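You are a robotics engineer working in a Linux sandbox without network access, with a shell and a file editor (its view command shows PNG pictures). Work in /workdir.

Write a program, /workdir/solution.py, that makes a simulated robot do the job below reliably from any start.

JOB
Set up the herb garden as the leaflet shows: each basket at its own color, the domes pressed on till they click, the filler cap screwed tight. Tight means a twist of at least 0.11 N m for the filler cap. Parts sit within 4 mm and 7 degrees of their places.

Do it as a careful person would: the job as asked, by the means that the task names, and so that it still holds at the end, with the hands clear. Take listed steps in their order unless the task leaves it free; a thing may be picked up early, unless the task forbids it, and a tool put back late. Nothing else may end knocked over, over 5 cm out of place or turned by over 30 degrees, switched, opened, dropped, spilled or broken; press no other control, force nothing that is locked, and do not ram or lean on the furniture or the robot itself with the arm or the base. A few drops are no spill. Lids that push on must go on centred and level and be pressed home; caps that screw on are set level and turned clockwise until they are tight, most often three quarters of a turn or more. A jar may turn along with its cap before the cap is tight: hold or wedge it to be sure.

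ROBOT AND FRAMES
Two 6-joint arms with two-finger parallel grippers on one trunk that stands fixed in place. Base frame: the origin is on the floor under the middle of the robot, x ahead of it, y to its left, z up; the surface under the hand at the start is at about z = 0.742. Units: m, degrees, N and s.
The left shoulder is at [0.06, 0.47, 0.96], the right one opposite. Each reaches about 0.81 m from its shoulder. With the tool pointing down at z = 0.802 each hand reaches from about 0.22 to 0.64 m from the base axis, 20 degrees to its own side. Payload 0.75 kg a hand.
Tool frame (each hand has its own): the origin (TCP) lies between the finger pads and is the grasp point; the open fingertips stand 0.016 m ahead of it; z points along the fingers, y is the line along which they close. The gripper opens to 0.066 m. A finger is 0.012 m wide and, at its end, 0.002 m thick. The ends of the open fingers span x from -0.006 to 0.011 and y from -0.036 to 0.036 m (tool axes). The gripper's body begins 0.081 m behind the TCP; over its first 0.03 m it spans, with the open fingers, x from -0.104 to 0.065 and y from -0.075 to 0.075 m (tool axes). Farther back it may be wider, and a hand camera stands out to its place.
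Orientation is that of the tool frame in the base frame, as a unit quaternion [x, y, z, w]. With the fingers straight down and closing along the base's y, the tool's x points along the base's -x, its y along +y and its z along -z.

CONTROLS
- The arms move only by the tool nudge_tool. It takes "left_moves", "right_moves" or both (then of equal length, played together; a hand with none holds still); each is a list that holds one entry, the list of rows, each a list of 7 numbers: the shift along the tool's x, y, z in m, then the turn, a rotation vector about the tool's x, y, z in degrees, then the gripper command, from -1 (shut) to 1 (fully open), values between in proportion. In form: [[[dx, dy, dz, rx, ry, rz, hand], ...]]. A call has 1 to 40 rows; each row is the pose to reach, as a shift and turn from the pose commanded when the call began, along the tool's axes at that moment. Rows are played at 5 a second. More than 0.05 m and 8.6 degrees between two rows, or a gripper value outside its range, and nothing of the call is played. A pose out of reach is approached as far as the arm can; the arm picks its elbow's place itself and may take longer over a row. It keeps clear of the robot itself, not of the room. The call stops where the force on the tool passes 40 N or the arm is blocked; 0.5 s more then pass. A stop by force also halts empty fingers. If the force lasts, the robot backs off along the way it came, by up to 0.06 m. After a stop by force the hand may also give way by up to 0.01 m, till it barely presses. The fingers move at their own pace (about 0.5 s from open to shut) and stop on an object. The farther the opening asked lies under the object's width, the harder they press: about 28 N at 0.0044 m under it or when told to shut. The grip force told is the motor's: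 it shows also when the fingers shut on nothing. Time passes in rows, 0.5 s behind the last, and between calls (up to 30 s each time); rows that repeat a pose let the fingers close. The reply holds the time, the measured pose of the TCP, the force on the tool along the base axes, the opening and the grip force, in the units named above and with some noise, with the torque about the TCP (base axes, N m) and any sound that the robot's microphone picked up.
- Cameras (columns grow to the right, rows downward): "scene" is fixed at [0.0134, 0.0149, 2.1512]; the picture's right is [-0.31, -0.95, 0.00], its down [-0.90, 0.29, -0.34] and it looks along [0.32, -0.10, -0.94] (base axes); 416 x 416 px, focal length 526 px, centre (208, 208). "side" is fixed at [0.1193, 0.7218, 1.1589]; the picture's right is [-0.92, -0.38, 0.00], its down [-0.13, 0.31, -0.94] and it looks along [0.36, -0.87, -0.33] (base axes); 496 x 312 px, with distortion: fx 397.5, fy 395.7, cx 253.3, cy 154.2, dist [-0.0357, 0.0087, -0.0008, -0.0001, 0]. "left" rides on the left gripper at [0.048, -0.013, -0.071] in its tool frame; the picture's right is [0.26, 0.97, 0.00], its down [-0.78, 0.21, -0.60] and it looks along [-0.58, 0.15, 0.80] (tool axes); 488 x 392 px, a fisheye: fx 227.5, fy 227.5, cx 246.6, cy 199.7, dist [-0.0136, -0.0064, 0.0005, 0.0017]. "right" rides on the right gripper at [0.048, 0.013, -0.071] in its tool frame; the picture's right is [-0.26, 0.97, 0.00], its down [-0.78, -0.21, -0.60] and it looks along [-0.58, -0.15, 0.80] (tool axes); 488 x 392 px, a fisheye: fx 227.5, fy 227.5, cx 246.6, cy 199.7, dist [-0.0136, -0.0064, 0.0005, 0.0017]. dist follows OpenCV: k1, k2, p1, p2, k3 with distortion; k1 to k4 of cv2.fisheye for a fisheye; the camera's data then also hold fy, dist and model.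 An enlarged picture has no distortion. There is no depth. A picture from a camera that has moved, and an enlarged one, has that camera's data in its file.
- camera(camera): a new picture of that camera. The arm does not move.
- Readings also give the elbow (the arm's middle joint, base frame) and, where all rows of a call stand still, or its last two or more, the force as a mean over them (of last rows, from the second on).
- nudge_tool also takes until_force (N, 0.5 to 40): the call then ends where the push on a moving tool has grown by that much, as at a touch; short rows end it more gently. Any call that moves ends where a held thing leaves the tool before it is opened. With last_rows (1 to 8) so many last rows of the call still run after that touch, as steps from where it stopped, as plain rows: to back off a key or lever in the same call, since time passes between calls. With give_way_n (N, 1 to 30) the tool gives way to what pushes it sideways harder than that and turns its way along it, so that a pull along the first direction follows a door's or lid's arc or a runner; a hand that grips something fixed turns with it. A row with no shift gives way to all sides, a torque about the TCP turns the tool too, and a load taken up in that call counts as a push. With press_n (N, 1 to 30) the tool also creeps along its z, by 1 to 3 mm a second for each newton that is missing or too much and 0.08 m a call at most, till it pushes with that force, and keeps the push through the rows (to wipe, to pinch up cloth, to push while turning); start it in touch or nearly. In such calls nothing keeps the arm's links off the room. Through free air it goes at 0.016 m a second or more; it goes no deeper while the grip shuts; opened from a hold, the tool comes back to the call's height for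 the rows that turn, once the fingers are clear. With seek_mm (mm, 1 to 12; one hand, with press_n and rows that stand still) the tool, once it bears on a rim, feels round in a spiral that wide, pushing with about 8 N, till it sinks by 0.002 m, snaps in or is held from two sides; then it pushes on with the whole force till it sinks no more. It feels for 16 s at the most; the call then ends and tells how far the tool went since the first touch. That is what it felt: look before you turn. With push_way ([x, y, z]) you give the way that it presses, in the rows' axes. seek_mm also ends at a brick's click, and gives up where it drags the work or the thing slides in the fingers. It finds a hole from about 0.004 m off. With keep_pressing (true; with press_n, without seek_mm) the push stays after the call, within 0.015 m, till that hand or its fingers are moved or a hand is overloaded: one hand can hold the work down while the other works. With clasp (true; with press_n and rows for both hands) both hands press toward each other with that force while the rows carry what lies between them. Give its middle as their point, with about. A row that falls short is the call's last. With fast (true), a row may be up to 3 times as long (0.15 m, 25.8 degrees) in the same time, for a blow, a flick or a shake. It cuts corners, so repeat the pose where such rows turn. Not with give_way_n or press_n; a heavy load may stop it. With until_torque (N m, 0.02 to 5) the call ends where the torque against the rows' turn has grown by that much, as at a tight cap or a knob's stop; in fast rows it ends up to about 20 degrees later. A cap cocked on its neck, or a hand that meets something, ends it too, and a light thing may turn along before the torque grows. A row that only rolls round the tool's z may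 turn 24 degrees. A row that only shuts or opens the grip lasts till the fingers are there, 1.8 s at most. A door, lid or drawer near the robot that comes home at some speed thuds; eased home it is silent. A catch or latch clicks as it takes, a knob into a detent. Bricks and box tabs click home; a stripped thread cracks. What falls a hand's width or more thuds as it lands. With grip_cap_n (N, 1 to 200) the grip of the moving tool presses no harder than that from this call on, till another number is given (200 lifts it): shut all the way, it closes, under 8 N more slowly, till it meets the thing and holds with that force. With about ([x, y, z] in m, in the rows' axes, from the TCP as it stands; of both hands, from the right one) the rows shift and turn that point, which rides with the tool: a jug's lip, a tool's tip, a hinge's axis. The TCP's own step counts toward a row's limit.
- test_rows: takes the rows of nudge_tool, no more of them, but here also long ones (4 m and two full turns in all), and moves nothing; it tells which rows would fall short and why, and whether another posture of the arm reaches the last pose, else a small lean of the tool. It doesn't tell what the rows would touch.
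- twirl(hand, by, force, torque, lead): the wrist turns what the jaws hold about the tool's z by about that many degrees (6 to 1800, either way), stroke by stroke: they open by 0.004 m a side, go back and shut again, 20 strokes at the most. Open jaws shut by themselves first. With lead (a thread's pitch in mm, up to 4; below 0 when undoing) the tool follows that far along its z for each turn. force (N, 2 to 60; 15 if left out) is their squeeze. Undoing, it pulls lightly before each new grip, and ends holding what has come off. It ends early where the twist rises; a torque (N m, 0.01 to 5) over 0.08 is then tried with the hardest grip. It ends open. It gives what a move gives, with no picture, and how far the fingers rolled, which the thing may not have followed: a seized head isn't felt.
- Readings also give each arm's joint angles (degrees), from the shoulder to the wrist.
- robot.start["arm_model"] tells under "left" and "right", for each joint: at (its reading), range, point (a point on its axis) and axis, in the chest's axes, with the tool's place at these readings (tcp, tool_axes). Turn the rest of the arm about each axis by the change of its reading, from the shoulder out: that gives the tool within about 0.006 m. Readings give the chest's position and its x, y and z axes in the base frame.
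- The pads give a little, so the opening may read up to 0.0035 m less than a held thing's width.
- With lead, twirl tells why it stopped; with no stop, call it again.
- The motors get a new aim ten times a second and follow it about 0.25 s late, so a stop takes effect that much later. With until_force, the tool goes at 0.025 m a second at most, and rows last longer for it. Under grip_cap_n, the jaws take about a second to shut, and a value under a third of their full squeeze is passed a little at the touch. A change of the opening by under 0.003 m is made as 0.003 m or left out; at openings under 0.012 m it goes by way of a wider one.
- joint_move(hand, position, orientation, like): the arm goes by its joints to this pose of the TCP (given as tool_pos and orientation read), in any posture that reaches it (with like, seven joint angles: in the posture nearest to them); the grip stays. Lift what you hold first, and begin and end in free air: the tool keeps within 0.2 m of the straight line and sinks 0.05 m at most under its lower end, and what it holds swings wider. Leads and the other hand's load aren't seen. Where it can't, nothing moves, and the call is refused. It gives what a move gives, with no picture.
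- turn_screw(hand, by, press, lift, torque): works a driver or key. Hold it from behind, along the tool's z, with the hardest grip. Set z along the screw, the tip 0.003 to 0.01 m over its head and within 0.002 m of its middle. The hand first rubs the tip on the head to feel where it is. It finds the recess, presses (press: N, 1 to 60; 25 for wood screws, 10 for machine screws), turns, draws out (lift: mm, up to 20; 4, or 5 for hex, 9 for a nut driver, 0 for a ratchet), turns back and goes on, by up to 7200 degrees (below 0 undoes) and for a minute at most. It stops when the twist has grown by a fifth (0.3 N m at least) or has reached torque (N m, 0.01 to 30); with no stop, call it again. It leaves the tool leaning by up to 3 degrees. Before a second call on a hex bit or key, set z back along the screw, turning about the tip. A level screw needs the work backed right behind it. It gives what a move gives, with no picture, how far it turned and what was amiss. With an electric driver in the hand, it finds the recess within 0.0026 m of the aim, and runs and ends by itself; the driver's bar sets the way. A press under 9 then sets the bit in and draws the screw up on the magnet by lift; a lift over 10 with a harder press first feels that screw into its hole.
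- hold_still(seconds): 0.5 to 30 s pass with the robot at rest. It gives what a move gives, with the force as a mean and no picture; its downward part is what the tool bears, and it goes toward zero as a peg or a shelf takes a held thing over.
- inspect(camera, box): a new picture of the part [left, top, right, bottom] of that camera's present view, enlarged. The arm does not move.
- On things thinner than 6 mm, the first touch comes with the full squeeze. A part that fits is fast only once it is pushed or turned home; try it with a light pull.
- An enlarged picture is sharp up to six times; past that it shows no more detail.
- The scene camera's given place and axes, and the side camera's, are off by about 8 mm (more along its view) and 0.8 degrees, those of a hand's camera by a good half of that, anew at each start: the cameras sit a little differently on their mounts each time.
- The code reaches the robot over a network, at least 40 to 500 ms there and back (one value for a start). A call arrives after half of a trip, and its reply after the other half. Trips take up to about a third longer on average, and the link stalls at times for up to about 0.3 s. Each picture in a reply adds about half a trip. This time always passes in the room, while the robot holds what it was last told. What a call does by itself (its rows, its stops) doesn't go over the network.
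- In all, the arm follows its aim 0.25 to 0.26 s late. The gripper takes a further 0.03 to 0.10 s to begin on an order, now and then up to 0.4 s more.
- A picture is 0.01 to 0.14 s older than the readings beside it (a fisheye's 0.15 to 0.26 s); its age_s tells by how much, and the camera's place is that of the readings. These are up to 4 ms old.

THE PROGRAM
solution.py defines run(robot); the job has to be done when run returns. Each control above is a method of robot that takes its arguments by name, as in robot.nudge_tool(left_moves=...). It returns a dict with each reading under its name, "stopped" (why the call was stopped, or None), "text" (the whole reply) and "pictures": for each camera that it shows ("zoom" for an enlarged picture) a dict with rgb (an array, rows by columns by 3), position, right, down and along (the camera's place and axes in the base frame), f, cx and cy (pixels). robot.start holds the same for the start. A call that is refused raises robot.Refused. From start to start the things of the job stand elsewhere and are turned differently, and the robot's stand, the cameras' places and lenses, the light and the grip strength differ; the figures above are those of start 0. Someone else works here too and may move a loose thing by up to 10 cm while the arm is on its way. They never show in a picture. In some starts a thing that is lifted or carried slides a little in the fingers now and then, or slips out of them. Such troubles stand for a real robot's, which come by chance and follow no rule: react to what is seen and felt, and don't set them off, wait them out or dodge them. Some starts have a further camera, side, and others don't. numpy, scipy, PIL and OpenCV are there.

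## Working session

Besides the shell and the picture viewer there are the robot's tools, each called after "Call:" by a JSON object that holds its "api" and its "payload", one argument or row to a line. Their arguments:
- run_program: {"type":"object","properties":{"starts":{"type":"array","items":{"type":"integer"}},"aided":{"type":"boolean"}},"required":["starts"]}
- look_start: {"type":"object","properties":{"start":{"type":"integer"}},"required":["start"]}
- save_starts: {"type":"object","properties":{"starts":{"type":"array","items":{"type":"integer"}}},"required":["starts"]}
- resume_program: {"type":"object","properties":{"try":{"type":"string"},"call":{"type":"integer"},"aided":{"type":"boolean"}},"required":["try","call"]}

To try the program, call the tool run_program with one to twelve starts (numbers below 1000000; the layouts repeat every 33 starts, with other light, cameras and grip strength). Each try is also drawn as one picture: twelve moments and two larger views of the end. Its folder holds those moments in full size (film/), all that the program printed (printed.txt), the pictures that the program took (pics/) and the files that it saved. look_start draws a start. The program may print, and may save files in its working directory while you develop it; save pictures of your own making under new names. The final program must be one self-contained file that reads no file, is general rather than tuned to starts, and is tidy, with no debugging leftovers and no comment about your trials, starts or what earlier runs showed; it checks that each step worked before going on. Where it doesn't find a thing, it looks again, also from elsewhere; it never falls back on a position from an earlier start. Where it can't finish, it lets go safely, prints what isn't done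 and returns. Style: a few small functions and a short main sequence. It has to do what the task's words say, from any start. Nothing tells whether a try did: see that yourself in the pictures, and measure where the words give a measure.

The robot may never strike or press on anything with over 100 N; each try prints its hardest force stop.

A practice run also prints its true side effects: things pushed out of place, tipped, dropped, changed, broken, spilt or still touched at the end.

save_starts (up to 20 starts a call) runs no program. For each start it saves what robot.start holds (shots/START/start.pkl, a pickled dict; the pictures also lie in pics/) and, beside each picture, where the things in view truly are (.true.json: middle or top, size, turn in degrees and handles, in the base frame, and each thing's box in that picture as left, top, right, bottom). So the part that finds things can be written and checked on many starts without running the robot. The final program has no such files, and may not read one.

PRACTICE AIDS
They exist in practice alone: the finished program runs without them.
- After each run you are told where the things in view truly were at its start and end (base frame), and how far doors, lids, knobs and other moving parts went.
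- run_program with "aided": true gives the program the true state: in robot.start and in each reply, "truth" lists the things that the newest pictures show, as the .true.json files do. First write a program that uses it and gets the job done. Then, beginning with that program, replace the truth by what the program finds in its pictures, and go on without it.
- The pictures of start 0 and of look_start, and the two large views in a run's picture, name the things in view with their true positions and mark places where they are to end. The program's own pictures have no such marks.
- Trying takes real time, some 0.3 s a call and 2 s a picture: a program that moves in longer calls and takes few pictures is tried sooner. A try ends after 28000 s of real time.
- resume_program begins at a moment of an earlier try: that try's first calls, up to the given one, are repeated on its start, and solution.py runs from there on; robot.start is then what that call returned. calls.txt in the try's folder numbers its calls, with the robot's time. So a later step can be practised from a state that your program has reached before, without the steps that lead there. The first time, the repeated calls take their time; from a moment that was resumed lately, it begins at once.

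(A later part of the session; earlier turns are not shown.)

```bash
cd /workdir && ls && wc -l src/*.py && cat build.sh
```

```text
__pycache__
an1.py
an3.py
armfit.pkl
armfit.py
armfit2.py
armfit3.py
boxfit.py
build.sh
chk.py
ed.py
exp1.py
exp2.py
exp3.py
fing.pkl
fing.py
fing2.py
geo.py
geo0.pkl
geo1.pkl
geo1a.pkl
geo2.py
geo_init.py
lay.py
lib.py
logs.py
mock.py
mock_patch.py
mont.py
pics
replay.py
rp
runs
seg.sh
shots
show.py
solution.py
src
start0
t.py
t2.py
v
x.py
x1.py
   55 src/a_kin.py
  144 src/b_shape.py
   88 src/c_view.py
  101 src/d_fit.py
   71 src/dev.py
  195 src/e_parts.py
   51 src/f_chain.py
  131 src/g_belief.py
  106 src/h_map.py
  135 src/i_arm.py
  139 src/j_bench.py
  120 src/k_plan.py
   56 src/l_look.py
  166 src/m_handle.py
   80 src/n_finish.py
   31 src/y_main.py
 1669 total
#!/bin/sh
cd /workdir; if [ "$1" = dev ]; then cat src/[a-y]_*.py src/dev.py $2 > solution.py; else cat src/[a-y]_*.py > solution.py; fi; python3 -m py_compile solution.py; wc -l solution.py
```

```bash
cd /workdir && cat src/a_kin.py src/b_shape.py src/c_view.py
```

```text
from functools import cache, cached_property
from itertools import islice, product

import cv2
import numpy as np
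from scipy import ndimage
from scipy.optimize import least_squares
from scipy.spatial import ConvexHull
from scipy.spatial.transform import Rotation

MM, DEG = 0.001, np.pi / 180
X, Y, Z = np.eye(3)


# ---------------------------------------------------------------- poses

def rot(vector):
    return cv2.Rodrigues(np.asarray(vector, float))[0]


def rotvec(matrix):
    return Rotation.from_matrix(matrix[:3, :3]).as_rotvec()


def pose(place=(0, 0, 0), turn=(0, 0, 0)):
    """4 x 4 pose from a place and a rotation vector or matrix."""
    T = np.eye(4)
    T[:3, :3] = turn if np.ndim(turn) == 2 else rot(turn)
    T[:3, 3] = place
    return T


def inv(T):
    return pose(-T[:3, :3].T @ T[:3, 3], T[:3, :3].T)


def apply(T, points):
    return np.asarray(points, float) @ T[:3, :3].T + T[:3, 3]


def raised(T, height):
    return pose(height * Z) @ T


def unit(v):
    v = np.asarray(v, float)
    return v / np.maximum(np.linalg.norm(v, axis=-1, keepdims=True), 1e-12)


def cross(a, b):
    return np.array([a[1] * b[2] - a[2] * b[1], a[2] * b[0] - a[0] * b[2], a[0] * b[1] - a[1] * b[0]])


def wrap(angle):
    return (angle + np.pi) % (2 * np.pi) - np.pi


# ---------------------------------------------------------------- shapes

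class Solid:
    """Convex body, given by its corners in mm."""

    def __init__(self, corners):
        self.corners = np.asarray(corners, float) * MM
        self.planes = np.unique(ConvexHull(self.corners).equations.round(6), axis=0)
        self.middle = (self.corners.max(0) + self.corners.min(0)) / 2
        self.radius = np.linalg.norm(self.corners - self.middle, axis=1).max()

    def distance(self, points):
        return (points @ self.planes[:, :3].T + self.planes[:, 3]).max(-1)

    def hides(self, points, eye, margin):
        """Which points cannot be seen from the eye, with the body grown by the margin."""
        sight = self.middle - eye
        if sight @ sight - (unit(points - eye) @ sight).max(initial=0) ** 2 > (self.radius + margin) ** 2:
            return False
        start = points @ self.planes[:, :3].T + self.planes[:, 3] - margin
        rate = (eye - points) @ self.planes[:, :3].T
        meet = -start / np.where(np.abs(rate) < 1e-12, 1e-12, rate)
        enter = np.where(rate < 0, meet, 0).max(1)
        leave = np.where(rate >= 0, meet, 1).min(1)
        return np.maximum(enter, 0) < np.minimum(leave, 1)


def box(x0, x1, y0, y1, z0, z1):
    return Solid([(x, y, z) for x in (x0, x1) for y in (y0, y1) for z in (z0, z1)])


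def cone(r0, z0, r1, z1, x=0, y=0):
    turns = np.arange(16) * np.pi / 8
    return Solid([(x + r * np.cos(a), y + r * np.sin(a), z) for r, z in ((r0, z0), (r1, z1)) for a in turns])


def spokes(count):
    a = (np.arange(count) + 0.5) * 2 * np.pi / count
    return np.column_stack([np.cos(a), np.sin(a), 0 * a])


class Shape:
    """A part's bodies and the edges that it shows in a picture; sizes are given in mm.

    Each edge point has a tangent and an outward direction. Its step tells whether the picture
    gets darker (-1) or brighter (+1) outward, or 0 where that depends on the background.
    """

    def __init__(self, *solids, clear=False):
        self.solids, self.clear, self.sides, self.shoulders = list(solids), clear, [], []
        self.edges = np.zeros((0, 10))

    def add(self, points, tangents, outward, step):
        columns = [np.broadcast_to(c, (len(points), 3)) for c in (points * MM, tangents, outward)]
        self.edges = np.vstack([self.edges, np.column_stack(columns + [np.full(len(points), step)])])

    def line(self, a, b, count, outward=Z, step=0):
        a, b = np.array(a, float), np.array(b, float)
        self.add(a + (np.arange(count)[:, None] + 0.5) / count * (b - a), unit(b - a), outward, step)

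    def frame(self, x0, x1, y0, y1, z, counts, step=0, gap=0):
        self.line((x0 + gap, y0, z), (x1 - gap, y0, z), counts[0], -Y, step)
        self.line((x0 + gap, y1, z), (x1 - gap, y1, z), counts[0], Y, step)
        self.line((x0, y0 + gap, z), (x0, y1 - gap, z), counts[1], -X, step)
        self.line((x1, y0 + gap, z), (x1, y1 - gap, z), counts[1], X, step)

    def circle(self, r, z, count, x=0, y=0, step=0):
        out = spokes(count)
        self.add(out * r + (x, y, z), np.cross(Z, out), out, step)

    def side(self, a, ra, b, rb, count, step=0):
        """Outline of a round or tapered rod from a to b."""
        self.sides.append((np.array(a) * MM, ra * MM, np.array(b) * MM, rb * MM, count, step))

    def shoulder(self, radius, z, rounding, count):
        """Outline of the rounded upper edge of a round body."""
        self.shoulders.append((radius * MM, z * MM, rounding * MM, count))

    def block(self, x0, x1, y0, y1, z0, z1, r, counts, step=0):
        """A box whose edges are rounded by r; its outline is that of twelve rods."""
        low, high = np.array([x0, y0, z0]) + r, np.array([x1, y1, z1]) - r
        inner = [np.where(np.array(c), high, low) for c in np.ndindex(2, 2, 2)]
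        self.solids.append(Solid([c + s * r * axis for c in inner for axis in np.eye(3) for s in (-1, 1)]))
        for a in inner:
            for axis in range(3):
                if a[axis] == low[axis] and counts[axis]:
                    self.side(a, r, np.where(np.arange(3) == axis, high, a), r, counts[axis], step)

    def corners(self):
        return np.vstack([solid.corners for solid in self.solids])

    @cached_property
    def dots(self):
        """Points along all edges of the bodies, to test for room."""
        dots = []
        for solid in self.solids:
            hull = ConvexHull(solid.corners)
            for face, k in np.ndindex(hull.neighbors.shape):
                other = hull.neighbors[face, k]
                if other > face and hull.equations[face, :3] @ hull.equations[other, :3] < 0.9:
                    a, b = solid.corners[np.delete(hull.simplices[face], k)]
                    dots += list(np.linspace(a, b, int(np.linalg.norm(a - b) / 0.011) + 2))
        return np.unique(np.round(dots, 4), axis=0)

    def distance(self, points):
        corners = self.corners()
        gaps = np.maximum(corners.min(0) - points, points - corners.max(0)).max(-1)
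        near = gaps < 0.03
        gaps[near] = np.min([solid.distance(points[near]) for solid in self.solids], 0)
        return gaps

    def seen_from(self, eye):
        """Rows of point, tangent, outward direction and step, for an eye in the part's frame."""
        rows = [self.edges]
        for a, ra, b, rb, count, step in self.sides:
            length = np.linalg.norm(b - a)
            axis = (b - a) / length
            height = (eye - a) @ axis
            toward = eye - a - height * axis
            cos = np.clip((ra + (rb - ra) * height / length) / max(np.linalg.norm(toward), 1e-9), -1, 1)
            toward = unit(toward)
            across = np.sqrt(1 - cos * cos) * cross(axis, toward)
            share = (np.arange(count)[:, None] + 0.5) / count
            for out in (cos * toward + across, cos * toward - across):
                p, q = a + ra * out, b + rb * out
                row = np.empty((count, 10))
                row[:, :3], row[:, 3:6], row[:, 6:9], row[:, 9] = p + share * (q - p), unit(q - p), out, step
                rows.append(row)
        for radius, z, rounding, count in self.shoulders:
            out = spokes(count)
            ahead, up = out @ eye - radius, eye[2] - z
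            rise = np.arctan2(up, ahead) - np.arccos(np.minimum(rounding / np.hypot(up, ahead), 1))
            normals = np.cos(rise)[:, None] * out + np.sin(rise)[:, None] * Z
            row = np.column_stack([radius * out + z * Z + rounding * normals, np.cross(Z, out), normals, 0 * rise])
            rows.append(row[(rise > 0) & (rise < np.pi / 2)])
        return np.vstack(rows)

    def hides(self, points, eye, margin):
        hidden = np.zeros(len(points), bool)
        for solid in self.solids:
            hidden |= solid.hides(points, eye, margin)
        return hidden


# ---------------------------------------------------------------- pictures

class View:
    """A picture with its lens and the camera's pose as the robot gives it."""

    def __init__(self, picture, camera, whole=None):
        self.rgb = np.asarray(picture['rgb'], np.float32)
        self.size = np.array(self.rgb.shape[1::-1])
        self.f = np.array([picture['f'], picture.get('fy', picture['f'])])
        self.centre = np.array([picture['cx'], picture['cy']]) - 0.5
        self.fisheye = picture['dist'] if picture.get('model') == 'fisheye' else None
        axes = np.column_stack([picture['right'], picture['down'], picture['along']])
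        self.given = pose(picture['position'], Rotation.from_matrix(axes).as_matrix())
        self.camera, self.aim = camera, inv((whole or self).given) @ self.given

    @property
    def T(self):
        return self.camera.T @ self.aim

    def pixels(self, points):
        """Pixels of points in the base frame."""
        return self.project(apply(inv(self.T), points))

    def project(self, points):
        """Pixels of points in the camera's frame."""
        flat, depth = points[..., :2], points[..., 2:]
        if self.fisheye is None:
            return self.centre + self.f * flat / np.maximum(depth, 1e-3)
        r = np.hypot(flat[..., :1], flat[..., 1:]) + 1e-12
        angle = np.arctan2(r, depth)
        return self.centre + self.f * flat * (self.bend(angle) * angle / r)

    def bend(self, angle):
        k, square = self.fisheye, np.minimum(angle, 1.4) ** 2
        return 1 + square * (k[0] + square * (k[1] + square * (k[2] + square * k[3])))

    def rays(self, pixels):
        flat = (np.asarray(pixels, float) - self.centre) / self.f
        if self.fisheye is None:
            return unit(np.concatenate([flat, np.ones_like(flat[..., :1])], -1))
        angle = r = np.linalg.norm(flat, axis=-1, keepdims=True) + 1e-12
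        for _ in range(4):
            angle = r / self.bend(angle)
        return np.concatenate([flat / r * np.sin(angle), np.cos(angle)], -1)

    def shows(self, pixels, border=3):
        inside = ((pixels > border) & (pixels < self.size - 1 - border)).all(-1)
        if self.fisheye is not None:
            inside &= np.linalg.norm(pixels - self.centre, axis=-1) < 0.49 * self.size[0] - border
        return inside

    def margin(self, points):
        """How far inside the picture these points of the base frame lie, in pixels."""
        pixels = self.pixels(points)
        return np.minimum(pixels, self.size - pixels).min()

    def sample(self, pixels, image=None):
        image = self.rgb if image is None else image
        grid = np.asarray(pixels, np.float32).reshape(len(pixels), -1, 2)
        values = cv2.remap(image, grid, None, cv2.INTER_LINEAR, borderMode=cv2.BORDER_REPLICATE)
        return values.reshape(np.shape(pixels)[:-1] + image.shape[2:])

    def outline(self, edges, T):
        """Pixels and outward normals of edge points of a part whose pose in the camera is T."""
        points = apply(T, edges[:, :3])
        pixels = self.project(points)
        along = unit(self.project(points + 1e-4 * edges[:, 3:6] @ T[:3, :3].T) - pixels)
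        outward = self.project(points + 1e-4 * edges[:, 6:9] @ T[:3, :3].T) - pixels
        normals = along[:, ::-1] * (1, -1)
        return pixels, normals * np.where((normals * outward).sum(1) < 0, -1, 1)[:, None]

    def steps(self, pixels, normals, signs, reach):
        """Offsets and strengths of the colour steps along each normal, a row for each point."""
        offsets = np.arange(-np.ceil(reach) - 1.5, np.ceil(reach) + 1.6, 0.5)
        line = pixels[:, None] + offsets[:, None] * normals[:, None]
        along = (normals[:, ::-1] * (1, -1))[:, None]
        colours = sum(self.sample(line + k * along) for k in (-1, 0, 1)) / 3
        colours = ndimage.gaussian_filter1d(colours, 0.8, axis=1, mode='nearest')
        slope = colours[:, 2:] - colours[:, :-2]
        light = slope.mean(2)
        size = np.sqrt(light ** 2 + 2 * slope.var(2))
        before, here, after = size[:, :-2], size[:, 1:-1], size[:, 2:]
        peak = (here > before) & (here >= after) & (light[:, 1:-1] * signs[:, None] >= 0)
        shift = 0.25 * (after - before) / np.maximum(2 * here - before - after, 1e-6)
        strength = np.where(peak, here / (colours[:, 2:-2].mean(2) + 40), 0)
        return offsets[2:-2] + np.clip(shift, -0.5, 0.5), strength
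```

```bash
cd /workdir && cat src/d_fit.py src/e_parts.py
```

```text
# ---------------------------------------------------------------- fitting outlines

def twist(T):
    return np.r_[T[:3, 3], rotvec(T)]


def moved(T, step):
    """The pose T after a small shift and turn along its own axes."""
    return T @ pose(step[:3], step[3:])


def carry(T):
    """Takes a small shift and turn in T's axes into those of the frame that T is given in."""
    A = np.zeros((6, 6))
    A[:3, :3] = A[3:, 3:] = T[:3, :3]
    A[:3, 3:] = np.cross(T[:3, 3], T[:3, :3].T).T
    return A


def spread(mm, degrees):
    """Covariance of a pose from its standard deviations."""
    return np.diag(np.r_[np.broadcast_to(mm, 3) * MM, np.broadcast_to(degrees, 3) * DEG] ** 2)


def slopes(view, points, normals, T):
    """How far each edge point moves along its normal, in pixels, for each small change of T."""
    local = apply(T, points)
    shifts = view.project(local[:, None] + 1e-5 * T[:3, :3].T) - view.project(local)[:, None]
    linear = (shifts * normals[:, None]).sum(2) / 1e-5
    return np.hstack([linear, np.cross(points, linear)])


def search(view, edges, T, cov):
    """The pose within the spread cov around T at which most edge points lie on a colour step."""
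    edges = edges[::len(edges) // 150 + 1]
    pixels, normals = view.outline(edges, T)
    root = np.linalg.cholesky(cov + 1e-14 * np.eye(6))
    J = slopes(view, edges[:, :3], normals, T) @ root
    reach = int(np.clip(3.5 * np.linalg.norm(J, axis=1).max() + 3, 4, 70))
    offsets, strengths = view.steps(pixels, normals, edges[:, 9], reach)
    marks = np.sqrt(np.clip((strengths - 0.008) / 0.06, 0, 1)).astype(np.float32)
    _, sizes, axes = np.linalg.svd(J / np.sqrt(len(J)), full_matrices=False)
    rows, rng = np.arange(len(edges)), np.random.default_rng(0)
    best, width, count = np.zeros((1, 6)), np.inf, 3000
    for blur in np.maximum(sizes[0] / np.array([5, 8, 14, 25, 50]), 0.7):
        soft = np.minimum(cv2.GaussianBlur(marks, (0, 1), 2 * blur) * 5 * blur, 1)
        soft = soft - 0.5 * np.minimum(cv2.GaussianBlur(marks, (0, 1), 8 * blur) * 5 * blur, 1)
        noise = rng.standard_normal((count, len(sizes))) * np.minimum(width / (sizes + 1e-9), 1.2 if count > 1500 else 0.4)
        tries = np.vstack([best, best[rng.integers(len(best), size=count)] + noise @ axes])
        columns = np.clip((2 * tries @ J.T + marks.shape[1] / 2).astype(int), 0, marks.shape[1] - 1)
        scores = soft[rows, columns].mean(1) - 0.004 * (tries ** 2).sum(1)
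        best, width, count = tries[np.argsort(-scores)[:30]], blur, 1000
    return moved(T, root @ best[0])


class Fit:
    """Pose T of a part in a camera, found from a guess with the spread cov.

    share is the part of its outline that was found, info the inverse covariance that the
    picture alone gives and pull the step from T toward the picture's own best pose, times info.
    """

    def __init__(self, view, frame, edges_at, guess, cov):
        self.view, self.frame, self.T, self.share, self.count = view, frame, guess, 0.0, 0
        edges = edges_at(guess)
        if len(edges) < 8:
            return
        T, prior = search(view, edges, guess, cov), np.linalg.inv(cov + 1e-14 * np.eye(6))
        for reach in (3, 2, 1.2):
            edges = edges_at(T)
            if len(edges) < 8:
                return
            pixels, normals = view.outline(edges, T)
            J = slopes(view, edges[:, :3], normals, T)
            grain = np.hypot(0.45, 0.2 * MM * np.linalg.norm(J[:, :3], axis=1))
            offsets, strengths = view.steps(pixels, normals, edges[:, 9], 3 * reach * grain.max())
            rows, step = np.arange(len(edges)), np.zeros(6)
            for _ in range(3):
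                gaps = (offsets - (J @ step)[:, None]) / grain[:, None]
                pick = (np.minimum(strengths, 0.1) * np.exp(-0.25 * (gaps / reach) ** 2)).argmax(1)
                gap, clear = gaps[rows, pick], np.clip(strengths[rows, pick] / 0.015 - 0.5, 0, 1)
                weights = clear / (1 + (gap / reach) ** 2) ** 2 / grain ** 2 * min(0.5, 40 / len(edges))
                info, pull = J.T @ (J * weights[:, None]), J.T @ (weights * offsets[rows, pick])
                step = np.linalg.solve(info + prior, pull + prior @ twist(inv(T) @ guess))
            T = moved(T, step)
        self.T, self.info, self.pull, self.count = T, info, pull - info @ step, len(edges)
        self.found = clear * (np.abs(gap) < 2)
        self.share, self.pixels, self.middle = self.found.mean(), pixels, edges[:, :3].mean(0)
        off = twist(inv(guess) @ T)
        self.surprise = np.sqrt(off @ prior @ off)


def wide_fit(view, frame, edges_at, cov, tries):
    """The best fit from several starts within a spread that is too wide for one."""
    guess = inv(view.T) @ frame.T
    edges = edges_at(guess)
    fits = [Fit(view, frame, lambda T: edges[::len(edges) // 300 + 1], moved(guess, step), cov / 6)
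            for step in np.random.default_rng(0).multivariate_normal(np.zeros(6), cov, tries)]
    return Fit(view, frame, edges_at, max(fits, key=lambda fit: fit.share).T, cov / 16)


# ---------------------------------------------------------------- the kit (mm; z up from each part's foot)

RIM, FLOOR, CRADLE, SOCKET, SOCKET_FLOOR = 67, 6, (-70, 24), (0, 67.5), 30
LIP, DECK_TOP, NECK, NECK_TOP = 6.5, 10.7, (100, 33), 19.7
HOLES = [(57 * k, -12) for k in range(-2, 3)]
FLANGE, LAMP_SOCKET = 36, (0, 46)


def tank_shape():
    s = Shape(box(-150, 150, -55, -51, 0, 65.4), box(-150, 150, 51, 55, 0, 65.4), box(-150, -146, -55, 55, 0, 65.4),
              box(146, 150, -55, 55, 0, 65.4), box(-150, 150, -55, 55, 0, FLOOR), box(-15.5, 15.5, 55, 80, 0, 65.7))
    s.frame(-150, 150, -55, 55, 65.4, (30, 14), gap=6)
    s.frame(-146.2, 146.2, -51.2, 51.2, 65.4, (10, 4), 1, gap=6)
    s.frame(-150, 150, -55, 55, 0.2, (20, 8), gap=6)
    s.frame(-11.4, 11.4, 59.2, 75.9, 65.7, (7, 6), 1, gap=1)
    s.line((-15, 80, 65.7), (15, 80, 65.7), 6, Y)
    x, y = CRADLE
    for e in (-1, 1):
        s.line((e * 15.5, 57, 65.7), (e * 15.5, 80, 65.7), 5, e * X)
        s.line((e * 15.5, 80, 5), (e * 15.5, 80, 65), 5, e * X)
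        s.line((x + e * 24, y - 17, 13.8), (x + e * 24, y + 17, 13.8), 4, e * X)
        for f in (-1, 1):
            s.line((x + e * 14, y + f * 19, 13.8), (x + e * 22, y + f * 19, 13.8), 2, f * Y)
    return s


def deck_shape():
    s = Shape(box(-150, 150, -55, 55, LIP, DECK_TOP), cone(12, DECK_TOP, 12, NECK_TOP, *NECK),
              box(-145, 145, -50, 50, 0, LIP))
    s.frame(-150, 150, -55, 55, DECK_TOP, (30, 12), 1, gap=2)
    s.frame(-150, 150, -55, 55, LIP, (30, 12), 1, gap=2)
    for x, y in HOLES:
        s.circle(15.5, DECK_TOP, 16, x, y)
        s.frame(x - 22.1, x + 22.1, -52, -36.7, DECK_TOP + 0.2, (6, 3), -1, gap=1)
    s.circle(12, NECK_TOP, 12, *NECK)
    s.circle(9, NECK_TOP, 12, *NECK, step=1)
    s.block(-29.8, 29.8, 22, 34, 7, 30.8, 2.5, (4, 1, 1))
    return s


def basket_shape():
    s = Shape(cone(12.4, 0, 14.7, FLANGE), cone(21, FLANGE, 21, 39), cone(15.5, 39, 15.5, 50))
    for r, z, count in ((15.5, 50, 24), (13.4, 50, 24), (21, FLANGE, 32), (21, 39, 32), (12.4, 0.2, 24)):
        s.circle(r, z, count)
    s.side((0, 0, 0), 12.4, (0, 0, FLANGE), 14.7, 8)
    s.side((0, 0, 39), 15.5, (0, 0, 50), 15.5, 3)
    return s


def sponge_shape():
    s = Shape(cone(9.1, 0, 11.9, 34), cone(11.9, 34, 11.8, 56))
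    s.circle(11.8, 56, 24)
    s.circle(9.1, 0.1, 24)
    s.circle(3, 56.1, 6, step=1)
    s.side((0, 0, 0), 9.1, (0, 0, 34), 11.9, 10)
    s.side((0, 0, 34), 11.9, (0, 0, 56), 11.8, 7)
    return s


def dome_shape():
    s = Shape(cone(19.1, 0, 18.5, 23), cone(18.5, 23, 16, 28.8), cone(16, 28.8, 9, 32), clear=True)
    s.circle(19.1, 0.1, 40)
    s.side((0, 0, 0), 19.1, (0, 0, 23), 18.5, 8)
    s.shoulder(9.7, 22.8, 8.8, 40)
    return s


def pump_shape():
    s = Shape(cone(5, 34, 5, 46))
    s.block(-19.9, 19.9, -14.9, 14.9, 0, 33.8, 2.5, (10, 8, 8), 1)
    s.circle(5, 46, 8)
    s.circle(3, 46, 6, step=1)
    return s


def cap_shape():
    s = Shape(cone(16.5, 0, 16.2, 15.3), cone(16.2, 15.3, 4, 17))
    s.circle(16.5, 0.2, 40)
    s.circle(16.2, 15.3, 32)
    s.side((0, 0, 0), 16.5, (0, 0, 14), 16.5, 5)
    return s


def post_shape():
    s = Shape()
    s.block(-10.9, 10.9, -7.9, 7.9, -79.9, 79.9, 0.5, (8, 6, 24))
    return s


def lamp_shape():
    s = Shape()
    s.block(-109.8, 109.8, -58.4, -12.6, 0.5, 18, 3, (30, 10, 2))
    s.block(-15, 15, -16, 37, 0.5, 18, 2, (0, 10, 0))
    s.block(-15.4, 15.4, 33.6, 58.4, 0, 31.2, 0.7, (8, 6, 6))
    for x in np.linspace(50, 90, 7):
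        for e in (-1, 1):
            s.frame(e * x - 0.9, e * x + 0.9, -49, -22, 18.1, (1, 2), 1)
    return s


def leaflet_shape():
    s = Shape(Solid([(x, y, z) for x in (-210, 210) for y, z in ((0, 0), (0, 4), (150.5, 265), (150.5, 0))]))
    s.line((-210, 0, 3), (210, 0, 3), 30, -Y)
    s.line((-210, 150.5, 265), (210, 150.5, 265), 30, Y)
    for e in (-1, 1):
        s.line((e * 210, 0, 4), (e * 210, 150.5, 265), 20, e * X)
    return s


TIP, OPEN, SPARE = np.array([4.2, 0, 15]) * MM, 66 * MM, 10 * MM


@cache
def finger_shape(width):
    """Both fingers in the tool's frame, at an opening in mm."""
    s = Shape()
    for e in (-1, 1):
        def at(x, y, z):
            return np.array([x, e * (y + width / 2), z])
        tip = [at(x, y, 16.3) for x in (-0.6, 8.9) for y in (0, 1.7)]
        root = [at(x, y, z) for x, z in ((19.3, -38), (-26, -53), (19, -53)) for y in (6.3, 26.7)]
        bulge = [at(x, y, z) for x, z in ((19, -38), (27.5, -48), (27, -55), (-26, -53), (20, -82), (-20, -82))
                 for y in (7, 27)]
        s.solids += [Solid(tip + root), Solid(bulge)]
        s.line(at(8, 0, 16.5), at(0.3, -0.2, 16.1), 8, Z, 1)
        s.line(at(-0.6, -0.2, 16), at(-25.1, 6.6, -51), 24, -X, 1)
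        s.line(at(8.7, 1.66, 16.54), at(16.6, 20.5, -24.1), 20, e * Y, 1)
        s.line(at(11, 1.17, 5.7), at(19.3, 5.9, -37.6), 6, X)
        s.line(at(2.3, 1.9, -2), at(-16.8, 7.1, -55), 8, X)
    return s


@cache
def gripper_shape(width):
    """Fingers, rail, camera, side block and wrist."""
    return Shape(*finger_shape(width).solids, box(-25, 25, -75, 75, -105, -81), box(38, 65, -25, 25, -90, -67),
                 box(-104, -50, -24, 24, -150, -97), box(-34, 34, -40, 40, -220, -105))


def gripper_dots(width):
    return gripper_shape(round(min(width, OPEN) / MM)).dots


def turns(count):
    return [pose(turn=Z * 2 * np.pi * k / count) for k in range(count)]


class Grip:
    """A way to hold a part: the tool's pose in the part's frame, with the fingertips at a point in mm.
    Tilted fingers reach a little past that point."""

    def __init__(self, point, width, heading, tilt, cost):
        self.T = (pose(np.array(point) * MM, Z * heading * DEG) @ pose(4 * MM * np.sin(tilt * DEG) * X, Y * (180 - tilt) * DEG)
                  @ pose(-TIP))
        self.width, self.cost = width * MM, cost


def grips(point, width, headings=(0,), tilts=range(-40, 51, 10), cost=0):
    return [Grip(point, width, heading, tilt, cost) for heading in headings for tilt in tilts]


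class Kind:
    """What is known of a sort of part: alike are the turns that leave it the same; its weight and the squeeze
    that it bears are in N. Its feet are the points that go into its seat, by depth and with so much play, in mm."""

    def __init__(self, shape, alike, ways=(), weight=0, squeeze=28, depth=0, play=1, feet=((0, 0, 0),), rest=(0, 0, 0)):
        self.shape, self.alike, self.round = shape, np.array(alike), len(alike) > 4
        self.weight, self.squeeze = weight, squeeze
        self.depth, self.play, self.feet = depth * MM, play * MM, np.array(feet) * MM
        self.grips = [grip for grip in ways if shape.distance(apply(grip.T, gripper_dots(grip.width + SPARE))).min() > MM]
        self.rest = self.lying(rest)

    def lying(self, turn):
        """The part's pose on the table after this turn."""
        return pose(-Z * apply(pose(turn=turn), self.shape.corners())[:, 2].min(), turn)


ROUND = turns(24)
LEAFLET, TANK = Kind(leaflet_shape(), turns(1)), Kind(tank_shape(), turns(1))
PUMP = Kind(pump_shape(), turns(2), grips((0, 0, 24), 40, (90,)) + grips((0, 0, 24), 30), weight=0.6, depth=8, play=1.2,
            feet=((-20, 0, 0), (20, 0, 0)))
DECK = Kind(deck_shape(), turns(1), grips((0, 28, 19), 12, (0, 180)), weight=2.2, depth=LIP,
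            feet=((-145, 0, 0), (145, 0, 0)))
CAP = Kind(cap_shape(), ROUND, grips((0, 0, 8), 33), squeeze=18, depth=3)
BASKET = Kind(basket_shape(), ROUND, grips((0, 0, 45), 31), squeeze=15, depth=FLANGE, play=2)
SPONGE = Kind(sponge_shape(), ROUND, grips((0, 0, 47), 24), squeeze=6, depth=47, play=2.5)
DOME = Kind(dome_shape(), ROUND, grips((0, 0, 14), 37.5), squeeze=10, depth=11, play=1.3)
POST = Kind(post_shape(), [T @ U for T in turns(2) for U in (pose(), pose(turn=X * np.pi))],
            grips((0, 0, 20), 22, (90,), range(-130, -29, 10)), weight=0.6, depth=36, play=0.6,
            feet=((-11, 0, -80), (11, 0, -80)), rest=X * np.pi / 2)
LAMP = Kind(lamp_shape(), turns(1), grips((0, 0, 8), 30, (90, -90)) + grips((0, 18, 8), 30, (90, -90), cost=2)
            + grips((30, -35.5, 8), 46, (0, 180), cost=2) + grips((-30, -35.5, 8), 46, (0, 180), cost=2),
            weight=1.5, depth=25, play=0.6, feet=((-11, 46, 0), (11, 46, 0)))
```

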